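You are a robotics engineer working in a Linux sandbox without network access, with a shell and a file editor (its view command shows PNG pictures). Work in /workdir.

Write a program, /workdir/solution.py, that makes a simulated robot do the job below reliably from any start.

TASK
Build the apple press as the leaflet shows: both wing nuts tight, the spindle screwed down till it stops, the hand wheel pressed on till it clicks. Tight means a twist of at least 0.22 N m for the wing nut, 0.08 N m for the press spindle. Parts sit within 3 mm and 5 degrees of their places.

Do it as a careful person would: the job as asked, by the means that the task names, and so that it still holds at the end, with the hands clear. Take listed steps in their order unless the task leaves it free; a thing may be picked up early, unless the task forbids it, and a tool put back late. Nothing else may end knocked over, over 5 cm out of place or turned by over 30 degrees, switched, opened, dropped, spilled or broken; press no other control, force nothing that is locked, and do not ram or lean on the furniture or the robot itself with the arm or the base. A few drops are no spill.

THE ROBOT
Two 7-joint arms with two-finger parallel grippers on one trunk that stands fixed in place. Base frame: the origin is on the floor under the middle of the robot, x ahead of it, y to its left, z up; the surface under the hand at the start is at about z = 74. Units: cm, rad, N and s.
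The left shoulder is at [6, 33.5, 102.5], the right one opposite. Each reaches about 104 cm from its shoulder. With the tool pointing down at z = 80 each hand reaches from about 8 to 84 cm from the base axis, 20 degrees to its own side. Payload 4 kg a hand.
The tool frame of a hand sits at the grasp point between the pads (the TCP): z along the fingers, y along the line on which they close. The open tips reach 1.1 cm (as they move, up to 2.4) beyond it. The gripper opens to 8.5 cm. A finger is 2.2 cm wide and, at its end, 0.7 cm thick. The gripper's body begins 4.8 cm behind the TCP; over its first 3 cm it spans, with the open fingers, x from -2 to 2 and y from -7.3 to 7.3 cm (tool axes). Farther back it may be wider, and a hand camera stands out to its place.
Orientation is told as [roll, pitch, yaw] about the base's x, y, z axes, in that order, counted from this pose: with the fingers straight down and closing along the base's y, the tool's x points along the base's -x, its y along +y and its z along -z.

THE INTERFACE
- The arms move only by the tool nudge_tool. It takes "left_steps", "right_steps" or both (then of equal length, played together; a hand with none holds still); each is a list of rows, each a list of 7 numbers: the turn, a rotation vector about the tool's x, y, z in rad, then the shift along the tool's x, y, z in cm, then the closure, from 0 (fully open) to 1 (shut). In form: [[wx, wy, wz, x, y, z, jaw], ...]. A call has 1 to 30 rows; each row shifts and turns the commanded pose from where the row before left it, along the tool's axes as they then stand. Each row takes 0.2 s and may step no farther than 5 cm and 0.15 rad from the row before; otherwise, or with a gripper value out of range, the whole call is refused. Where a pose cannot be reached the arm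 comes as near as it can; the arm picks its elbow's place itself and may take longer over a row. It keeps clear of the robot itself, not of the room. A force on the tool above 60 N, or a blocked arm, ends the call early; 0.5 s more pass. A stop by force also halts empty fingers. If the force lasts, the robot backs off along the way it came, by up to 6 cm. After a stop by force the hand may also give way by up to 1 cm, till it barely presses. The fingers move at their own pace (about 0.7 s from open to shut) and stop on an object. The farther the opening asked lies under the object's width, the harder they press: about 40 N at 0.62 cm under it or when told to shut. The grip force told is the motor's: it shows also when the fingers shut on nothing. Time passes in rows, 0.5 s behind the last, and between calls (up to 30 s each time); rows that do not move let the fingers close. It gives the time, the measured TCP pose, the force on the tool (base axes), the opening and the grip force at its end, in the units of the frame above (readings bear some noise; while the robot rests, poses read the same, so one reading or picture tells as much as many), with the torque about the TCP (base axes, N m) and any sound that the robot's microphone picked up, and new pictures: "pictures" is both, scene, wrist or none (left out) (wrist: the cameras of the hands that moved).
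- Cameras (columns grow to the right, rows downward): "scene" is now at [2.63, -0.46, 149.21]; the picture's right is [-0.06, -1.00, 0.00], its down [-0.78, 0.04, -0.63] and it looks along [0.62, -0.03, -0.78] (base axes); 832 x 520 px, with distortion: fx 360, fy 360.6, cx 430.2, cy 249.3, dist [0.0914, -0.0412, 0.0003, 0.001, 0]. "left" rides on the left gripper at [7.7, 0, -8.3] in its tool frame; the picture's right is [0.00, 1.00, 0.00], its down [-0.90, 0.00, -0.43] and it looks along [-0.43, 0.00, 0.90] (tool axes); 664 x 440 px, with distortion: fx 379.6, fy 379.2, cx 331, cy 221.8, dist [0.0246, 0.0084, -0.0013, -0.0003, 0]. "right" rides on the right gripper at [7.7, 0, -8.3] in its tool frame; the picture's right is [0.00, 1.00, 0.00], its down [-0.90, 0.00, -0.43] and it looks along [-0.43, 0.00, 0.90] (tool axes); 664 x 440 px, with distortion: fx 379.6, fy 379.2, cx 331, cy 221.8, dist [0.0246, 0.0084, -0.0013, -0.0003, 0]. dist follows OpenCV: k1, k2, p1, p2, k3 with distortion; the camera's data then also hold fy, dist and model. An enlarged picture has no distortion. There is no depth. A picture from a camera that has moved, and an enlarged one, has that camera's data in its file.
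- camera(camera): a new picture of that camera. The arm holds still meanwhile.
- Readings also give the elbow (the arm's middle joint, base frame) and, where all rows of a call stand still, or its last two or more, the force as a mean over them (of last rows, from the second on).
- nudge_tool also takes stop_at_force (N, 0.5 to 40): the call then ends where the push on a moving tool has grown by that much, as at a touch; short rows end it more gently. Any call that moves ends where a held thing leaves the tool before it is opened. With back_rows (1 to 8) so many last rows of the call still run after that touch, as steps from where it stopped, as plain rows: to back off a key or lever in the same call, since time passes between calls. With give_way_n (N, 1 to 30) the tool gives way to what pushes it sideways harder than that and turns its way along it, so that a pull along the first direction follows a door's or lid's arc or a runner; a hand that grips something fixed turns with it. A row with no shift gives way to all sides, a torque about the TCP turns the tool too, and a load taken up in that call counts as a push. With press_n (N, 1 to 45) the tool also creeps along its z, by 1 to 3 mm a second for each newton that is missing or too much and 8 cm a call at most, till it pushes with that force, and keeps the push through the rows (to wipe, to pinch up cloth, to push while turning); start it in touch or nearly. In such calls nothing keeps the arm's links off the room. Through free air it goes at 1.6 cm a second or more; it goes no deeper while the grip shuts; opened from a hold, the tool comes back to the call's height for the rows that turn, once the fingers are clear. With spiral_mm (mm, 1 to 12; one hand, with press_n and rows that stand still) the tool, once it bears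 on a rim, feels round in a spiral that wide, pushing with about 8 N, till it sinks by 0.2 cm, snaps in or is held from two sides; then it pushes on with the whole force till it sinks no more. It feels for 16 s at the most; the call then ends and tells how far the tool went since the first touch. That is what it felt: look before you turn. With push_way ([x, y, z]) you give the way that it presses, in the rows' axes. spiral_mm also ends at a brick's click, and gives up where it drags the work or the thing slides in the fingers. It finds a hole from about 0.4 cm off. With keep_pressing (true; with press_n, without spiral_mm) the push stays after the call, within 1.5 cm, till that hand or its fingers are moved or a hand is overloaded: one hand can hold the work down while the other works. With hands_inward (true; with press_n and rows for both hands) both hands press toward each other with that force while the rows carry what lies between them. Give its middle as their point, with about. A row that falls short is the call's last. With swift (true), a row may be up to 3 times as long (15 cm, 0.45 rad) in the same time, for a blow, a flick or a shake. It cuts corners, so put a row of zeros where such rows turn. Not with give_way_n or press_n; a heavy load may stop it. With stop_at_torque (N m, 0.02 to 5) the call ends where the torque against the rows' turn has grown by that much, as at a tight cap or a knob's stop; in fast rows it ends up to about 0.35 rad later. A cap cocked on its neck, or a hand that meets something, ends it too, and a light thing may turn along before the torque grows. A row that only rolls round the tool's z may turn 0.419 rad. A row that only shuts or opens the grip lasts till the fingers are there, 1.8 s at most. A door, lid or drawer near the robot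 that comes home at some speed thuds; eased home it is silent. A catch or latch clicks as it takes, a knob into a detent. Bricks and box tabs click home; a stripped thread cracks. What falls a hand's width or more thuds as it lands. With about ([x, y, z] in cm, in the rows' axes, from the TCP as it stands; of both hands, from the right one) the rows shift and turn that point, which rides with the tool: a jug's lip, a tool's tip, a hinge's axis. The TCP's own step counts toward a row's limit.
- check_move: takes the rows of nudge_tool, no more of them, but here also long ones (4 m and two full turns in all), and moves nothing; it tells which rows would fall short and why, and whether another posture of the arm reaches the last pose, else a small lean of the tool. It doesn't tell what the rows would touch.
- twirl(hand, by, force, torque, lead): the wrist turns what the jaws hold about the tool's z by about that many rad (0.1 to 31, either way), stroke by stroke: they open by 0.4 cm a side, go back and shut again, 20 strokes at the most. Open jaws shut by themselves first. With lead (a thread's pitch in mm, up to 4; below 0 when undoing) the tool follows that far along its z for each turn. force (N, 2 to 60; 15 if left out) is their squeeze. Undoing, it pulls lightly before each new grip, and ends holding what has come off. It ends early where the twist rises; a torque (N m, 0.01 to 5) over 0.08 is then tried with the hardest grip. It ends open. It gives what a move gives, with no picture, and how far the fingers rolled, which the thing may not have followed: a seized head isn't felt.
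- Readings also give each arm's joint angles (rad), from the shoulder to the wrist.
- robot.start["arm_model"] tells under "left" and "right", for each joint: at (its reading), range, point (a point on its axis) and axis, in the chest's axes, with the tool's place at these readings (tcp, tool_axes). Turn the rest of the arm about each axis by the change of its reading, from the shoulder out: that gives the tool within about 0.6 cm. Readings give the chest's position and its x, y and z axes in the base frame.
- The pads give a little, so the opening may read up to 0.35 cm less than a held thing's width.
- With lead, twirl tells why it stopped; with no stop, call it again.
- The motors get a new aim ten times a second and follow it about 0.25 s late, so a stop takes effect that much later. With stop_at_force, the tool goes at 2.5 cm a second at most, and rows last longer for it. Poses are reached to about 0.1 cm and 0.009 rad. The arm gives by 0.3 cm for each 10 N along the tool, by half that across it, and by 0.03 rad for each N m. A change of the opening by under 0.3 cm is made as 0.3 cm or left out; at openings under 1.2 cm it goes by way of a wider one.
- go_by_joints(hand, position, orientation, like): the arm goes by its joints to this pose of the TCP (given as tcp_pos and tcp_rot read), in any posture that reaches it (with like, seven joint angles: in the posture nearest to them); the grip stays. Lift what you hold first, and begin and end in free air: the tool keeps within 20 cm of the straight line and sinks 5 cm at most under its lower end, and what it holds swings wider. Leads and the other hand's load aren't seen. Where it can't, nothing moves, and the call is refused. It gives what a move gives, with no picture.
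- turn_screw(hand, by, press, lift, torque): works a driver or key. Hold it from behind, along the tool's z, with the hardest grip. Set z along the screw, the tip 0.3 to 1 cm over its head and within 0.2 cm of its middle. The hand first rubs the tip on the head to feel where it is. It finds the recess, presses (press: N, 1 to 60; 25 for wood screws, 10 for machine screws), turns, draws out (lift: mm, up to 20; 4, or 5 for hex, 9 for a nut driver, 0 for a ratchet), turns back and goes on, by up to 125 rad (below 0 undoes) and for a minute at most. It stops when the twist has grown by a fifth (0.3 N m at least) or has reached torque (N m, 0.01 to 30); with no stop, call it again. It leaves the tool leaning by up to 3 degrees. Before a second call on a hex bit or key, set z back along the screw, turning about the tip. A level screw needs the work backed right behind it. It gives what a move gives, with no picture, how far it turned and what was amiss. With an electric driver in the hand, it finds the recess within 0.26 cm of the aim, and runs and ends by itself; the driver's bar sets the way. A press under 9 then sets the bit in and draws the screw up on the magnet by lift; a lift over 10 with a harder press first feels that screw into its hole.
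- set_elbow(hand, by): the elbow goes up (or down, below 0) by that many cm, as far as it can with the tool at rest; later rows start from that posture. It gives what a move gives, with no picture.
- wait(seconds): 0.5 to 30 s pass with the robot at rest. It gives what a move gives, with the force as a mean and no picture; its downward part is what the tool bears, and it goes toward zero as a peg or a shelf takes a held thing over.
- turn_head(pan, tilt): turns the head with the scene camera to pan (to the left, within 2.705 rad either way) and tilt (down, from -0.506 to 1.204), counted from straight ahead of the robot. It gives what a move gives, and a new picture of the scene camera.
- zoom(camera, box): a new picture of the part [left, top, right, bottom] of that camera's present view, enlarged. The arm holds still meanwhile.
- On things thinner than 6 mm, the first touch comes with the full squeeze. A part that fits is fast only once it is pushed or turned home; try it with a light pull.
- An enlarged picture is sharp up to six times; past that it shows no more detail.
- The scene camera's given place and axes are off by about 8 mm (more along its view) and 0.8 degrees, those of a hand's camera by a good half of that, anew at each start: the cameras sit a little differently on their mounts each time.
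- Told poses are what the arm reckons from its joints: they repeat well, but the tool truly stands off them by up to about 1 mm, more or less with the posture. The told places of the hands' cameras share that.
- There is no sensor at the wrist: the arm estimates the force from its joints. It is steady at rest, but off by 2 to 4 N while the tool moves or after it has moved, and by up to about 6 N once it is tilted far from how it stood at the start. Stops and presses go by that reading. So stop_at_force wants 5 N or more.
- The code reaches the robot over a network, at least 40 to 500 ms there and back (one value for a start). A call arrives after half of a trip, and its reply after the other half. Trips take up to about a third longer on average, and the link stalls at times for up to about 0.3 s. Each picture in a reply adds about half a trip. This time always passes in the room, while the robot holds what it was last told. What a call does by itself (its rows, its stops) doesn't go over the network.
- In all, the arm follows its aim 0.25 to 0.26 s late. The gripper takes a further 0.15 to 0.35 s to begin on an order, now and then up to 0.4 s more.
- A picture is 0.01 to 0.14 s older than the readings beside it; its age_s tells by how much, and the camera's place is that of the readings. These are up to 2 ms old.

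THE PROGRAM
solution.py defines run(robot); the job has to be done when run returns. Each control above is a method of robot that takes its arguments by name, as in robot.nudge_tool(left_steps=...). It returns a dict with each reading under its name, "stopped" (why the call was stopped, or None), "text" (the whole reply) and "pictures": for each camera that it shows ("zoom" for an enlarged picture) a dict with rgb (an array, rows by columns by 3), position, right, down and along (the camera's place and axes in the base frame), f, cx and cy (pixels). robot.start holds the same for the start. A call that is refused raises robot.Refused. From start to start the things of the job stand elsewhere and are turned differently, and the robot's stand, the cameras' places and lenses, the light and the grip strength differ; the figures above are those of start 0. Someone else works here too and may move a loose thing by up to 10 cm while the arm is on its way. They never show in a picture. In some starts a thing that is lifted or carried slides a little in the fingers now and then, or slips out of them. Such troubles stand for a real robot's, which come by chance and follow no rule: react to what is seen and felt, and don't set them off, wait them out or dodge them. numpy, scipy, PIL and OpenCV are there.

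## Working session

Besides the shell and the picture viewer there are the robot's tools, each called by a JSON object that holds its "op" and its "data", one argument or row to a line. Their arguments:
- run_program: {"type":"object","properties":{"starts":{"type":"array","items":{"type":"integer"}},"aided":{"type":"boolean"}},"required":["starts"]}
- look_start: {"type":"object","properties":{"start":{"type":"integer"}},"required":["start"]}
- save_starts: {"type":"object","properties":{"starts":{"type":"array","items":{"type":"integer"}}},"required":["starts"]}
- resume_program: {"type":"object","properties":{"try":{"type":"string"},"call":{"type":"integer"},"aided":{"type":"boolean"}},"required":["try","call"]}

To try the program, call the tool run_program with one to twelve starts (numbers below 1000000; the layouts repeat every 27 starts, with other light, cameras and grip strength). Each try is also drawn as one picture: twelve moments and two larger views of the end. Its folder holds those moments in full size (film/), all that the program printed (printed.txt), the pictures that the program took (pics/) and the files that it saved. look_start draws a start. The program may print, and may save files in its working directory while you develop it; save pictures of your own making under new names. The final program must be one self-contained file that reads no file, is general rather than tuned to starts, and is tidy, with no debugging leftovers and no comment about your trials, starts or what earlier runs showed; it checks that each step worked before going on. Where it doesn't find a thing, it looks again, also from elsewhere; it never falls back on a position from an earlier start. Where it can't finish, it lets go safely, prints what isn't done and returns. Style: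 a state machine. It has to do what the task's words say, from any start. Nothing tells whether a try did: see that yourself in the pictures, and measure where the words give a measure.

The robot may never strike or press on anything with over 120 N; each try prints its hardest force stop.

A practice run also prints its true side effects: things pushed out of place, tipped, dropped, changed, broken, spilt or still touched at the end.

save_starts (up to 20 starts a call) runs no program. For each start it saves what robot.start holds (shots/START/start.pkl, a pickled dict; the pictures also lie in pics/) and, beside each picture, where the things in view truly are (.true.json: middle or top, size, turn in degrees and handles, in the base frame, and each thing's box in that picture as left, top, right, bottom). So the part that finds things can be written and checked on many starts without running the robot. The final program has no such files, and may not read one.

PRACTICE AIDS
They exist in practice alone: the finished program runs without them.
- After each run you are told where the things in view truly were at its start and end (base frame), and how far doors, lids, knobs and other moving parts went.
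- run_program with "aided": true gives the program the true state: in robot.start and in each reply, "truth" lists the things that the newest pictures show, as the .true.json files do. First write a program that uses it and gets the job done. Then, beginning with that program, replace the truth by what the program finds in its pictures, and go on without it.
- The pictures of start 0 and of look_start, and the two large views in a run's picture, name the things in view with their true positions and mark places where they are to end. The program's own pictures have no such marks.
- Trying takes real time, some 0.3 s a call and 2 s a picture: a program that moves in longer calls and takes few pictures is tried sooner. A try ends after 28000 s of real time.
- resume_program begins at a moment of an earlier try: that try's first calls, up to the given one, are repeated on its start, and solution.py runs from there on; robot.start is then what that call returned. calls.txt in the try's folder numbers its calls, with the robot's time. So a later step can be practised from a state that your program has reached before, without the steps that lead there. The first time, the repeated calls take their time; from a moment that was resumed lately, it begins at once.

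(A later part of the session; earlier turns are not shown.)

```bash
cd /workdir; cat src/10_geometry.py src/20_shapes.py
```

```text
"""Builds the apple press of the leaflet with two arms and their hand cameras.

The parts are known by their shapes. They are found by matching their outlines in pictures,
taken with a grip that suits both the place they lie in and the place they go to, set in under
a force guard, and looked at again. Lengths are in cm, angles in rad, poses are 4 x 4 matrices.
"""
import contextlib
import itertools
from collections import namedtuple
from functools import lru_cache
from math import acos, atan2, ceil, cos, hypot, pi, radians, sin, sqrt

import cv2
import numpy as np
from scipy.spatial.transform import Rotation

TABLE = 74.0
X, Y, Z = np.eye(3)
DOWN = np.diag([-1.0, 1.0, -1.0, 1.0])


class Trouble(Exception):
    """A step did not go as it should; it may leave a doubt about where a thing is."""

    def __init__(self, message, doubt=None):
        super().__init__(message)
        self.doubt = doubt


# ---------------------------------------------------------------------------------- poses

def frame(rotation=np.eye(3), position=(0.0, 0.0, 0.0)):
    pose = np.eye(4)
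    pose[:3, :3], pose[:3, 3] = rotation, position
    return pose


def shift(vector):
    return frame(position=vector)


def turn(vector, about=(0.0, 0.0, 0.0)):
    """The turn by a rotation vector about a point."""
    rotation = cv2.Rodrigues(np.asarray(vector, float))[0]
    return frame(rotation, about - rotation @ about)


def flat(x, y, z, yaw=0.0):
    return shift((x, y, z)) @ turn(Z * yaw)


def inverse(pose):
    return frame(pose[:3, :3].T, -pose[:3, :3].T @ pose[:3, 3])


def apply(pose, points):
    return np.asarray(points, float) @ pose[:3, :3].T + pose[:3, 3]


def unit(vector):
    vector = np.asarray(vector, float)
    return vector / (np.linalg.norm(vector, axis=-1, keepdims=True) + 1e-12)


def heading(angle):
    return np.array([cos(angle), sin(angle), 0.0])


def grown(points, margin):
    return np.vstack([points + margin * way for way in (X, -X, Y, -Y)])


def yaw_of(pose):
    return atan2(pose[1, 0], pose[0, 0])


def wrap(angle, period=2 * pi):
    return (angle + period / 2) % period - period / 2


def turn_between(a, b):
    """The rotation vector, in base axes, that takes the axes of a to those of b."""
    return Rotation.from_matrix(b[:3, :3] @ a[:3, :3].T).as_rotvec()


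def distance(a, b):
    return float(np.linalg.norm(a[:3, 3] - b[:3, 3]))


def angle(a, b):
    return float(np.linalg.norm(turn_between(a, b)))


def displace(pose, twist):
    """The pose shifted by twist[:3] and turned by twist[3:] about its origin, in base axes."""
    return shift(twist[:3]) @ turn(twist[3:], pose[:3, 3]) @ pose


def blend(a, b, share):
    return displace(a, share * np.r_[b[:3, 3] - a[:3, 3], turn_between(a, b)])


def line(a, b, step=3.0, swing=0.12):
    """Evenly spaced poses after a, up to and with b."""
    count = max(1, ceil(distance(a, b) / step), ceil(angle(a, b) / swing))
    return [blend(a, b, k / count) for k in range(1, count + 1)]


# --------------------------------------------------------------------------------- solids

class Solid(namedtuple('Solid', 'pose half bore')):
    """A box of these half sizes or, where bore is a radius, a tube about its z."""

    def moved(self, pose):
        return Solid(pose @ self.pose, self.half, self.bore)

    def local(self, points):
        return (points - self.pose[:3, 3]) @ self.pose[:3, :3]

    def distances(self, points):
        """Signed distances of points from the surface."""
        local = np.abs(self.local(points))
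        if self.bore is None:
            out = local - self.half
        else:
            radius = np.hypot(local[..., 0], local[..., 1])
            across = radius - self.half[0]
            if self.bore:
                across = np.maximum(across, self.bore - radius)
            out = np.stack([across, local[..., 2] - self.half[2]], -1)
        return np.linalg.norm(np.maximum(out, 0), axis=-1) + np.minimum(out.max(-1), 0)

    def hides(self, points, eye, skin=0.04):
        """Which of the points the solid hides from the eye."""
        start = self.local(points)
        way = self.local(eye) - start + 1e-9
        ends = np.stack([(sign * (self.half - skin) - start) / way for sign in (-1, 1)])
        enter, leave = np.maximum(ends.min(0).max(1), 0), np.minimum(ends.max(0).min(1), 1)
        if self.bore is None:
            return enter < leave
        square = (way[:, :2] ** 2).sum(1)
        middle = -(start[:, :2] * way[:, :2]).sum(1) / square
        miss = (start[:, :2] ** 2).sum(1) - middle ** 2 * square
        outer, inner = (np.sqrt(np.maximum(radius ** 2 - miss, 0) / square)
                        for radius in (self.half[0] - skin, self.bore + skin * (self.bore > 0)))
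        enter, leave = np.maximum(enter, middle - outer), np.minimum(leave, middle + outer)
        return (enter < leave) & ((enter < middle - inner) | (leave > middle + inner))

    def surface(self, spacing):
        """Points spread over the surface."""
        def spread(low, high):
            return np.linspace(low, high, ceil((high - low) / spacing) + 1)

        if self.bore is None:
            grid = np.stack(np.meshgrid(*[spread(-h, h) for h in self.half]), -1).reshape(-1, 3)
            return apply(self.pose, grid[(np.abs(grid) > self.half - 1e-6).any(1)])
        points = []
        for radius in spread(self.bore, self.half[0]):
            on_wall = radius == self.half[0] or 0 < radius == self.bore
            count = max(1, ceil(2 * pi * radius / spacing))
            for z in spread(-self.half[2], self.half[2]) if on_wall else (-self.half[2], self.half[2]):
                points += [radius * heading(2 * pi * k / count) + Z * z for k in range(count)]
        return apply(self.pose, points)


def box(xs, ys, zs):
    ends = np.array([xs, ys, zs], float)
    return Solid(shift(ends.mean(1)), np.abs(ends[:, 1] - ends[:, 0]) / 2, None)


def tube(radius, zs, bore=0.0, at=(0.0, 0.0)):
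    return Solid(shift((*at, (zs[0] + zs[1]) / 2)), np.array([radius, radius, (zs[1] - zs[0]) / 2]), bore)


def bar(a, b, width, thickness):
    """A box round the stretch from a to b in the y-z plane, this wide along x."""
    a, b = np.array([0.0, *a]), np.array([0.0, *b])
    along = unit(b - a)
    half = np.array([width, thickness, np.linalg.norm(b - a) + 0.7 * thickness]) / 2
    return Solid(frame(np.c_[X, np.cross(along, X), along], (a + b) / 2), half, None)


def both_sides(solids):
    """The solids with their twins half a turn round z."""
    return list(solids) + [solid.moved(turn(Z * pi)) for solid in solids]


def hidden(solids, points, eye):
    mask = np.zeros(len(points), bool)
    for solid in solids:
        mask |= solid.hides(points, eye)
    return mask


class Obstacles:
    """Solids to keep clear of, and the table under them."""

    def __init__(self, solids, floor=TABLE):
        self.solids, self.floor = list(solids), floor
        self.centres = np.reshape([solid.pose[:3, 3] for solid in self.solids], (-1, 3))
        self.reaches = np.reshape([np.abs(solid.pose[:3, :3]) @ solid.half for solid in self.solids], (-1, 3))

    def room(self, points, radii, enough=2.0):
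        """The least room that balls are left, counted up to enough; below 0 they run into something."""
        radii = np.broadcast_to(radii, len(points))
        low, high = (points - radii[:, None]).min(0), (points + radii[:, None]).max(0)
        least = min(enough, low[2] - self.floor)
        bounds = (np.maximum(low - self.centres, self.centres - high) - self.reaches).max(1)
        for k in np.argsort(bounds):
            if bounds[k] >= least or least < 0:
                break
            least = min(least, (self.solids[k].distances(points) - radii).min())
        return float(least)


# ------------------------------------------------------------------------------- outlines

def stroke(a, b, spacing=0.25):
    """An edge as rows of a point and the way the edge runs there."""
    a, b = np.array(a, float), np.array(b, float)
    count = max(2, round(np.linalg.norm(b - a) / spacing))
    shares = (np.arange(count)[:, None] + 0.5) / count
    return np.c_[a + (b - a) * shares, np.tile(unit(b - a), (count, 1))]


def chain(corners, spacing=0.25):
    return np.vstack([stroke(a, b, spacing) for a, b in zip(corners, corners[1:])])


def oblong(xs, ys, z, spacing=0.25):
    return chain([(xs[i], ys[j], z) for i, j in ((0, 0), (1, 0), (1, 1), (0, 1), (0, 0))], spacing)


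def ring(radius, z, at=(0.0, 0.0), spacing=0.25, gap=0.0):
    """A level circle, left open by the angle gap to either side of +x."""
    count = max(20, round(2 * pi * radius / spacing))
    angles = gap + (2 * pi - 2 * gap) * (np.arange(count) + 0.5) / count
    c, s = np.cos(angles), np.sin(angles)
    return np.c_[at[0] + radius * c, at[1] + radius * s, np.full(count, z), -s, c, 0 * c]


def moved(edges, pose):
    return np.c_[apply(pose, edges[:, :3]), edges[:, 3:] @ pose[:3, :3].T]


def around(edges, count):
    """The edges repeated count times round z."""
    return np.vstack([moved(edges, turn(Z * 2 * pi * k / count)) for k in range(count)])


Barrel = namedtuple('Barrel', 'radius zs at', defaults=[(0.0, 0.0)])


def flanks(barrel, eye):
    """The two lines along which a round wall turns away from the eye."""
    towards = eye[:2] - barrel.at
    spread = acos(min(1.0, barrel.radius / (hypot(*towards) + 1e-9)))
    feet = [(*barrel.at, 0) + barrel.radius * heading(atan2(towards[1], towards[0]) + side * spread)
            for side in (-1, 1)]
    return np.vstack([stroke(foot + Z * barrel.zs[0], foot + Z * barrel.zs[1], 0.15) for foot in feet])


# ------------------------------------------------------------------------------ the shapes

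class Shape:
    """Solids that take up room, and the edges, round walls and coloured spots that show."""

    def __init__(self, solids, edges=(), barrels=(), marks=()):
        self.solids, self.barrels = list(solids), list(barrels)
        self.edges = np.vstack([np.zeros((0, 6)), *edges])
        self.marks = [(tint, weight, np.asarray(points)[:, :3]) for tint, weight, points in marks]
        self.skin = np.vstack([np.zeros((0, 3))] + [solid.surface(0.8) for solid in solids])

    def placed(self, pose):
        return [solid.moved(pose) for solid in self.solids]

    def outline(self, eye):
        return np.vstack([self.edges] + [flanks(barrel, eye) for barrel in self.barrels])


def patch(xs, ys, z, spacing):
    return np.array([(x, y, z) for x in np.arange(xs[0], xs[1] + 0.01, spacing)
                     for y in np.arange(ys[0], ys[1] + 0.01, spacing)])


def mirrored(points):
    return [(side * x, y, z) for side in (-1, 1) for x, y, z in points]


DECK, SHOULDER, LEAD_IN, STUD_TOP = 5.6, 18.35, 21.15, 21.75
POSTS = ((0.0, -10.1), (0.0, 10.1))
PINS = ((-8.35, -1.75), (-8.35, 1.75), (6.0, -6.0), (6.0, 6.0))
SEAT = (-11.68, 0.0, 1.2)
SLOT_RADIUS, SLOT_FLOOR, GRATE = 5.23, 0.4, 2.0
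STAVE_LENGTH, STAVE_FOOT = 9.0, 0.6
POCKETS = [flat(x, y, STAVE_FOOT) for x in (-2.5, 2.5) for y in (-8, -4, 0, 4, 8)]
BEAM_THICKNESS, PLATE_TOP = 2.0, 8.7
NECK, COLLAR, PEG = 6.49, 7.91, 9.11
ENTERED, SCREWED, WHEEL_TRAVEL = 17.6, 16.52, 0.4
KNURL, BOSS, HUB = 1.45, 0.75, 1.4
NUT_PITCH, SPINDLE_PITCH = 0.125, 0.175

BASE = Shape(
    [box((-8.8, 8.3), (-11.6, 11.6), (0, DECK - 0.17)), box((-9.2, 8.7), (-12, 12), (0, 0.7)),
     box((-15.1, -8.8), (-3.5, 3.5), (0, SEAT[2])), tube(2.74, (0, 1.65), 2.41, SEAT[:2]),
     *[tube(0.8, (DECK, SHOULDER), at=at) for at in POSTS], *[tube(1.1, (DECK, DECK + 0.5), at=at) for at in POSTS],
     *[tube(0.4, (SHOULDER, STUD_TOP), at=at) for at in POSTS], *[tube(0.36, (DECK, 6.8), at=at) for at in PINS]],
    [oblong((-8.8, 8.3), (-11.6, 11.6), DECK - 0.2), *[ring(0.8, SHOULDER, at) for at in POSTS],
     ring(2.74, 1.65, SEAT[:2]), ring(2.41, 1.65, SEAT[:2])],
    [*[Barrel(0.8, (6.2, 18.2), at) for at in POSTS], *[Barrel(0.39, (18.6, 21.5), at) for at in POSTS]],
    [('wood', 1.0, patch((-8, 7.5), (-11, 11), DECK, 2.2)), ('red', 0.5, patch((-14.5, -9.5), (-3, 3), 1, 1.5)),
     ('wood', -0.5, oblong((-10, 9.5), (-12.8, 12.8), DECK, 2))])

RACK = Shape(
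    [box((-4.5, 4.5), (-10.4, 10.4), (0, 2.2))], [oblong((-4.48, 4.48), (-10.4, 10.4), 2.2)], [],
    [('wood', 1.0, oblong((-4, 4), (-10, 10), 2.2, 1)), ('wood', -1.0, oblong((-5.3, 5.3), (-11.2, 11.2), 2.2, 1))])

STAND = Shape(
    [tube(2.8, (0, 3.0))], [ring(2.8, 3.0), ring(0.67, 3.0)], [],
    [('wood', 1.0, ring(1.8, 3.0)), ('wood', -0.5, ring(0.2, 3.0)), ('wood', -0.5, ring(3.8, 3.0))])

CARD = turn(Y * radians(32))
LEAFLET = Shape(
    [box((0, 0.6), (-21.2, 21.2), (0.3, 31.1)).moved(shift(X * x) @ turn(Z * yaw) @ CARD)
     for x, yaw in ((0, 0), (33, pi))],
    [moved(chain([(0, -21.2, 12), (0, -21.2, 0.2), (0, 21.2, 0.2), (0, 21.2, 12)], 0.5), CARD)], [],
    [('pale', 1.0, apply(CARD, [(0, y, z) for y in range(-20, 21, 2) for z in (1.2, 2.4, 9.4)])),
     ('pale', -1.0, patch((-1.5, -1.5), (-20, 20), 0, 2)),
     ('pale', -0.3, apply(CARD, [(0, y, z) for y in (-22.5, 22.5) for z in (1.2, 2.4, 4.7)]))])

CUP = Shape(
    [tube(2.4, (1.8, 3.6), 2.2), tube(2.25, (0, 1.8))], [ring(2.4, 3.6), ring(2.25, 3.6)], [],
    [('pale', 0.5, np.vstack([ring(1.6, 2.5), ring(2.3, 3.6)])), ('pale', -0.5, ring(3.2, 3.6)),
     ('wood', -1.0, ring(1.6, 3.6)), ('red', -1.0, ring(2.3, 3.6))])

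PAN_SECTOR = np.vstack([*[stroke((r, -w, GRATE), (r, w, GRATE), 0.3) for r, w in ((6.08, 1.8), (4.58, 1.2))],
                        stroke((5.88, -1.1, GRATE), (5.88, 1.1, GRATE), 0.4)])
PAN = Shape(
    [tube(8.0, (0, 2.6), 7.65), tube(8.0, (0, 0.5)), tube(6.2, (0, GRATE)), box((7.9, 10.8), (-1.3, 1.3), (0, 2.0))],
    [ring(8.01, 2.6, spacing=0.35, gap=0.2), ring(7.66, 2.6, spacing=0.35, gap=0.2), around(PAN_SECTOR, 10),
     *[stroke((8.3, y, 2.0), (10.7, y, 2.0), 0.15) for y in (-1.3, 1.3)]], [],
    [('pale', 1.0, np.vstack([ring(3.0, GRATE, spacing=1), ring(7.4, 2.6, spacing=2)])),
     ('pale', 0.5, patch((8.6, 10.4), (-0.8, 0.8), 1.5, 0.8)), ('pale', -1.0, ring(8.8, 2.6, spacing=1, gap=0.3))])

STAVE = Shape(
    [box((-0.45, 0.45), (-1.3, 1.3), (0.2, 8.8)), box((-0.3, 0.3), (-1.15, 1.15), (0, STAVE_LENGTH))],
    [*[oblong((-0.3, 0.3), (-1.15, 1.15), z, 0.1) for z in (0, STAVE_LENGTH)],
     *[oblong((-0.45, 0.45), (-1.3, 1.3), z, 0.1) for z in (0.2, 8.8)],
     *[stroke((x, y, 0.3), (x, y, 8.7), 0.2) for x in (-0.45, 0.45) for y in (-1.3, 1.3)]], [],
    [('wood', 0.5, patch((-0.2, 0.2), (-1, 1), STAVE_LENGTH, 0.4))])

HOOP = Shape(
    [tube(6.25, (0, 1.8), 5.9), tube(6.25, (1.4, 1.8), 4.65)], [ring(6.25, 1.8), ring(4.65, 1.8)], [],
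    [('red', 1.0, ring(5.45, 1.8, spacing=1)), ('red', -0.5, ring(3.5, 1.8, spacing=1)),
     ('red', -0.5, ring(7.2, 1.8, spacing=1))])

PLATE = Shape(
    [tube(4.44, (0, 1.07)), tube(1.39, (1.07, 8.5)), tube(1.04, (8.5, PLATE_TOP))],
    [ring(4.44, 1.05), ring(1.36, 8.52), ring(1.04, PLATE_TOP, spacing=0.12)], [Barrel(1.39, (2.4, 8.2))],
    [('wood', 1.0, ring(3.4, 1.2, spacing=1)), ('wood', -1.0, ring(5.3, 1.2, spacing=1))])

BEAM = Shape(
    [box((-1.7, 1.7), (-11.8, 11.8), (0, BEAM_THICKNESS))],
    [oblong((-1.7, 1.7), (-11.8, 11.8), BEAM_THICKNESS), ring(0.65, BEAM_THICKNESS),
     *[ring(0.465, BEAM_THICKNESS, at) for at in POSTS]], [],
    [('red', 1.0, patch((-1.1, 1.1), (-11, 11), BEAM_THICKNESS, 2.2)),
     ('red', -1.0, oblong((-2.8, 2.8), (-12.8, 12.8), BEAM_THICKNESS, 1.5))])

WING = ((0.75, 0.2), (1.2, 0.4), (2.0, 1.3), (2.0, 1.9), (1.6, 2.2), (1.1, 2.0), (0.72, 1.1))
NUT = Shape(
    [tube(BOSS, (0, 1.1), 0.43),
     *both_sides([box((1.1, 1.98), (-0.2, 0.2), (1.3, 2.0)), box((0.7, 1.3), (-0.2, 0.2), (0.5, 1.3))])],
    [around(np.vstack([chain([(x, y, z) for x, z in WING], 0.1) for y in (-0.2, 0.2)]), 2),
     around(np.vstack([stroke((x, -0.16, z), (x, 0.16, z), 0.08) for x, z in WING[3:6]]), 2),
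     ring(0.8, 0, spacing=0.15), ring(0.8, 1.1, spacing=0.08), ring(0.43, 1.1, spacing=0.08)], [],
    [('brass', 1.0, mirrored([(0.3, 0, 0.55), (1.15, 0, 1.0), (1.5, 0, 1.5), (1.5, 0, 1.85)])),
     ('brass', -1.0, mirrored([(0.2, 0, 1.9), (1.8, 0, 0.2), (2.6, 0, 1.6), (0.4, 0, -0.6)]))])

SPINDLE = Shape(
    [tube(0.57, (0, NECK)), tube(KNURL - 0.04, (NECK, COLLAR)), tube(0.48, (COLLAR, PEG))],
    [ring(KNURL - 0.04, NECK, spacing=0.15), ring(KNURL - 0.04, COLLAR, spacing=0.15), ring(0.38, PEG), ring(0.56, 0)],
    [Barrel(0.56, (0.2, 2.4)), Barrel(0.6, (2.8, NECK)), Barrel(KNURL, (NECK, COLLAR)),
     Barrel(0.52, (COLLAR, PEG - 0.3))],
    [('pale', 1.0, [(0, 0, z) for z in np.arange(0.5, PEG, 0.5)] + [(x, 0, 7.1) for x in (-0.9, -0.5, 0.5, 0.9)] * 2),
     ('pale', -1.0, [(x, 0, z) for x in (-1.3, 1.3) for z in (0.5, 2, 3.5, 5, 8.7)] + [(0, 0, -0.7), (0, 0, PEG + 0.7)])])

WHEEL = Shape(
    [tube(2.85, (0, 1.4), 2.15), tube(1.1, (0, 1.4), 0.52)],
    [ring(2.85, 0.9), ring(2.2, 1.3), ring(1.1, 1.4), ring(0.52, 1.4)], [],
    [('red', 1.0, np.vstack([ring(2.5, 1.4), ring(0.85, 1.4)])), ('red', -1.0, ring(3.7, 1.4))])
```

```bash
cd /workdir; cat src/30_vision.py
```

```text
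# --------------------------------------------------------------------------------- vision

SKY = np.array([0.0, 0.0, 900.0])


def sample(image, pixels):
    """The image's values at pixels, an array of rows and columns of (u, v)."""
    return cv2.remap(image, np.ascontiguousarray(pixels, np.float32), None, cv2.INTER_LINEAR,
                     borderMode=cv2.BORDER_REPLICATE)


def soften(image, sigma):
    return cv2.GaussianBlur(image, (0, 0), sigma)


def grain(image, known=None):
    """How edges run in an image: cos and sin of twice the normal's angle, near 0 off edges."""
    du, dv = (cv2.Sobel(image, cv2.CV_32F, *order, scale=1 / 8) for order in ((1, 0), (0, 1)))
    uu, vv, uv = (du * du).sum(2), (dv * dv).sum(2), (du * dv).sum(2)
    power = uu + vv
    noise = 5 * np.median(power if known is None else power[known]) + 1.0
    return (np.dstack([uu - vv, 2 * uv]) / (power + noise)[..., None]).astype(np.float32)


def doubled(normals):
    return np.stack([normals[:, 0] ** 2 - normals[:, 1] ** 2, 2 * normals[:, 0] * normals[:, 1]], -1)


def tints(image, ground):
    """Maps, from 0 to 1, of how much each pixel looks like each material, beside the table's colour."""
    red, green, blue = np.moveaxis(np.log((image + 6) / (ground + 6)), -1, 0)

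    def ramp(value, low, high):
        return np.clip((value - low) / (high - low), 0, 1).astype(np.float32)

    return {'light': ramp(green, -2.0, 2.0),
            'red': ramp(red - green, 0.15, 0.45) * ramp(blue - green, 0.05, 0.3),
            'pale': ramp(blue - red, 0.15, 0.5),
            'wood': ramp(green - red, 0.08, 0.22) * ramp(green, 0.2, 0.5) * ramp(blue - green, 0.45, 0.25),
            'brass': ramp(green - blue + 1.3 * (green - red), 0.15, 0.42)}


class View:
    """A picture, with the pose of its camera and the solids of the hand that are in its way."""

    def __init__(self, picture, correction, blinds=(), ground=None):
        axes = np.array([picture[key] for key in ('right', 'down', 'along')], float).T
        self.pose = frame(Rotation.from_matrix(axes).as_matrix(), picture['position']) @ correction
        self.eye = self.pose[:3, 3]
        self.focal = np.array([picture['f'], picture.get('fy', picture['f'])], float)
        self.centre = np.array([picture['cx'], picture['cy']], float)
        self.lens = picture.get('dist', (0, 0, 0, 0, 0))
        self.image = soften(picture['rgb'].astype(np.float32), 0.8)
        self.size = np.array(self.image.shape[1::-1])
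        self.blinds = list(blinds)
        self.ground = np.median(self.image[::4, ::4], (0, 1)) if ground is None else ground
        self.grain = grain(self.image)

    def project(self, points):
        local = (points - self.eye) @ self.pose[:3, :3]
        depth = np.maximum(local[..., 2], 1e-3)
        u, v = np.clip(local[..., 0] / depth, -3, 3), np.clip(local[..., 1] / depth, -3, 3)
        k1, k2, p1, p2, _ = self.lens
        r2 = u * u + v * v
        bulge = 1 + r2 * (k1 + k2 * r2)
        return self.centre + self.focal * np.stack([u * bulge + 2 * p1 * u * v + p2 * (r2 + 2 * u * u),
                                                    v * bulge + 2 * p2 * u * v + p1 * (r2 + 2 * v * v)], -1)

    def scale(self, point):
        """Pixels to a cm at a point."""
        return self.focal[0] / max(np.linalg.norm(point - self.eye), 1.0)

    def shows(self, points, solids=()):
        pixels = self.project(points)
        mask = ((pixels > 4) & (pixels < self.size - 5)).all(1)
        mask[mask] = ~hidden([*self.blinds, *solids], points[mask], self.eye)
        return mask

    def outline(self, shape, pose, others):
        """The points of a shape's edges that are in sight, and the edges' normals in the picture."""
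        edges = moved(shape.outline(apply(inverse(pose), self.eye)), pose)
        length_seen = np.linalg.norm(np.cross(edges[:, 3:], unit(edges[:, :3] - self.eye)), axis=1)
        edges = edges[np.diff(np.floor(np.cumsum(length_seen ** 1.5)), prepend=0) > 0]
        edges = edges[self.shows(edges[:, :3], [*shape.placed(pose), *others])]
        along = unit(self.project(edges[:, :3] + 0.01 * edges[:, 3:]) - self.project(edges[:, :3]))
        return edges[:, :3], np.c_[-along[:, 1], along[:, 0]]

    def nearest_edges(self, pixels, normals, span):
        """How far along their normals the pixels lie from edges, and how clear these are."""
        steps = np.arange(-ceil(span) - 1, ceil(span) + 1.1, 0.5)
        across = pixels[:, None] + steps[:, None] * normals[:, None]
        along = np.c_[normals[:, 1], -normals[:, 0]][:, None]
        profile = sum(sample(self.image, across + k * along) for k in (-2, -1, 0, 1, 2)) / 5
        slope = np.linalg.norm(profile[:, 2:] - profile[:, :-2], axis=2)
        before, here, after, steps = slope[:, :-2], slope[:, 1:-1], slope[:, 2:], steps[2:-2]
        lined_up = (sample(self.grain, across[:, 2:-2]) * doubled(normals)[:, None]).sum(2)
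        clear = ((here >= after) & (here > before)) * np.clip(2 * lined_up - 0.4, 0, 1)
        best = np.arange(len(pixels)), (clear * here ** 0.3 * np.exp(-(steps / span) ** 2)).argmax(1)
        bend = np.minimum(before[best] - 2 * here[best] + after[best], -1e-6)
        return steps[best[1]] + np.clip(0.25 * (before[best] - after[best]) / bend, -0.5, 0.5), clear[best]


def motions(points, pose, freedoms):
    """How the points move with each freedom, a twist about the pose's origin."""
    return freedoms[:, None, :3] + np.cross(freedoms[:, None, 3:], points - pose[:3, 3])


def scan(sightings, pose, freedoms, counts, blur, others=(), reach=1.0, tinted=False):
    """Yields amounts of the freedoms, best match first, from a grid with counts steps to either side."""
    cells = np.array(list(itertools.product(*[np.arange(-count, count + 1) for count in counts])))
    grid = reach * cells / np.maximum(counts, 1)
    scores = -0.01 * (grid ** 2).sum(1)

    def spread(view, points):
        return view.project(points + np.tensordot(grid, motions(points, pose, freedoms), 1))

    for view, shape in sightings:
        points, normals = view.outline(shape, pose, others)
        if len(points) < 5:
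            continue
        every = ceil(len(points) / 250)
        sigma = max(0.6, blur * view.scale(points.mean(0)))
        field = soften(view.grain, sigma) * sqrt(1 + sigma * sigma / 2)
        scores += (sample(field, spread(view, points[::every])) * doubled(normals[::every])).sum(2).mean(1)
        for tint, weight, marks in shape.marks if tinted else ():
            marks = apply(pose, marks)
            marks = marks[view.shows(marks, [*shape.placed(pose), *others])]
            if len(marks):
                scores += weight * sample(tints(view.image, view.ground)[tint], spread(view, marks)).mean(1)
    while scores.max() > -np.inf:
        best = scores.argmax()
        yield grid[best]
        scores[np.abs(cells - cells[best]).max(1) <= 1] = -np.inf


Match = namedtuple('Match', 'pose support count oddness')


def fit(sightings, pose, freedoms, spans, others=(), start=0.0):
    """Draws a pose onto the edges found within spans of it; a freedom's length is its spread."""
    amounts, agree = np.zeros(len(freedoms)) + start, np.zeros(0)
    for span in spans:
        guess = displace(pose, amounts @ freedoms)
        slopes, misses, weights = [], [], []
        for view, shape in sightings:
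            points, normals = view.outline(shape, guess, others)
            if len(points) < 5:
                continue
            pixels, scale = view.project(points), view.scale(points.mean(0))
            offsets, clear = view.nearest_edges(pixels, normals, max(1.5, span * scale))
            spread = max(0.5, 0.35 * span * scale)
            nudged = view.project(points + 0.01 * motions(points, guess, freedoms))
            slopes.append(((nudged - pixels) * normals).sum(2).T / (0.01 * spread))
            misses.append(offsets / spread)
            weights.append(clear)
        if not slopes:
            return Match(pose, 0.0, 0, 0.0)
        slopes, misses, weights = np.vstack(slopes), np.concatenate(misses), np.concatenate(weights)
        step = np.zeros(len(freedoms))
        for _ in range(6):
            trust = 0.3 * weights / (1 + (misses - slopes @ step) ** 2)
            step = np.linalg.solve(slopes.T * trust @ slopes + np.eye(len(step)),
                                   slopes.T * trust @ misses - amounts)
        amounts += step
        agree = weights * (np.abs(misses - slopes @ step) < 2)
    return Match(displace(pose, amounts @ freedoms), float(agree.mean()), len(agree), float(amounts @ amounts))


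def locate(sightings, pose, freedoms, others=()):
    """The best match within some three spreads of a pose."""
    travel = 3 * np.linalg.norm(motions(apply(pose, sightings[0][1].skin), pose, freedoms), axis=2).max(1)
    step = 0.1
    while np.prod(2 * np.floor(travel / step) + 1) > 6000:
        step *= 1.15
    starts = scan(sightings, pose, freedoms, np.floor(travel / step), 0.5 * step, others, reach=3.0)
    matches = [fit(sightings, pose, freedoms, (1.2 * step, 0.12, 0.08, 0.05, 0.04), others, start)
               for start in itertools.islice(starts, 5)]
    return max(matches, key=lambda match: match.support - 0.005 * match.oddness)


class Chart:
    """Pictures laid out as maps of a stretch of the table, level by level, to search in."""

    def __init__(self, views, low, high, cell):
        self.views, self.low, self.cell = views, np.array(low, float), cell
        xs, ys = (np.arange(low[k], high[k] + cell, cell) for k in (0, 1))
        self.grid = np.stack(np.meshgrid(xs, ys), -1)
        self.levels = {}

    def level(self, z):
        if z not in self.levels:
            points = np.dstack([self.grid, np.full(self.grid.shape[:2], z)])
            maps, total = {}, np.full(self.grid.shape[:2], 0.05, np.float32)
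            for view in self.views:
                coarse = points[::4, ::4]
                shown = view.shows(coarse.reshape(-1, 3)).reshape(coarse.shape[:2]).astype(np.uint8)
                shown = cv2.resize(cv2.erode(shown, None), total.shape[::-1]) > 0
                if shown.sum() < 100:
                    continue
                sigma = max(0.3, 0.35 * self.cell * view.scale(points[shown].mean(0)))
                image = sample(soften(view.image, sigma), view.project(points))
                weight = (shown * unit(view.eye - points)[..., 2] ** 4).astype(np.float32)
                cosine, sine = cv2.split(soften(grain(image, shown), 0.7))
                for name, values in {'cos': cosine, 'sin': sine, **tints(image, view.ground)}.items():
                    maps[name] = maps.get(name, 0) + weight * values
                total += weight
            self.levels[z] = {name: values / total for name, values in maps.items()}
        return self.levels[z]

    @staticmethod
    def terms(shape, pose, marks):
        """The maps, cells and weights whose sum tells how well the shape fits at a place."""
        edges = moved(shape.outline(apply(inverse(pose), SKY)), pose)
        edges = edges[(np.abs(edges[:, 5]) < 0.9) & ~hidden(shape.placed(pose), edges[:, :3], SKY)]
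        edges = edges[::ceil(len(edges) / 160)]
        weights = -doubled(unit(edges[:, 3:5])) / len(edges)
        terms = [('cos', edges[:, :3], weights[:, 0]), ('sin', edges[:, :3], weights[:, 1])]
        return terms + [(tint, apply(pose, spots), np.full(len(spots), weight / len(spots)))
                        for tint, weight, spots in marks]

    def search(self, shape, rest, count):
        """The best few poses of a shape that rests in this way."""
        rows, columns = self.grid.shape[:2]
        best, best_yaw = np.full((rows, columns), -9.0, np.float32), np.zeros((rows, columns))
        for yaw in rest.yaws:
            score = np.zeros((rows, columns), np.float32)
            for name, points, weights in self.terms(shape, turn(Z * yaw) @ rest.pose, rest.marks or shape.marks):
                cells = np.rint(points[:, :2] / self.cell).astype(int)
                for (u, v), z, weight in zip(cells.tolist(), points[:, 2].tolist(), weights.tolist()):
                    values = self.level(round(z * 2) / 2).get(name)
                    if values is not None and abs(u) < columns and abs(v) < rows:
                        score[max(-v, 0):rows - max(v, 0), max(-u, 0):columns - max(u, 0)] += \
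                            weight * values[max(v, 0):rows + min(v, 0), max(u, 0):columns + min(u, 0)]
            best_yaw[score > best] = yaw
            best = np.maximum(best, score)
        found = []
        for _ in range(count):
            v, u = np.unravel_index(best.argmax(), best.shape)
            found.append((float(best[v, u]), flat(*self.grid[v, u], 0, best_yaw[v, u]) @ rest.pose))
            cv2.circle(best, (int(u), int(v)), round(1.5 / self.cell), -9.0, -1)
        return found
```

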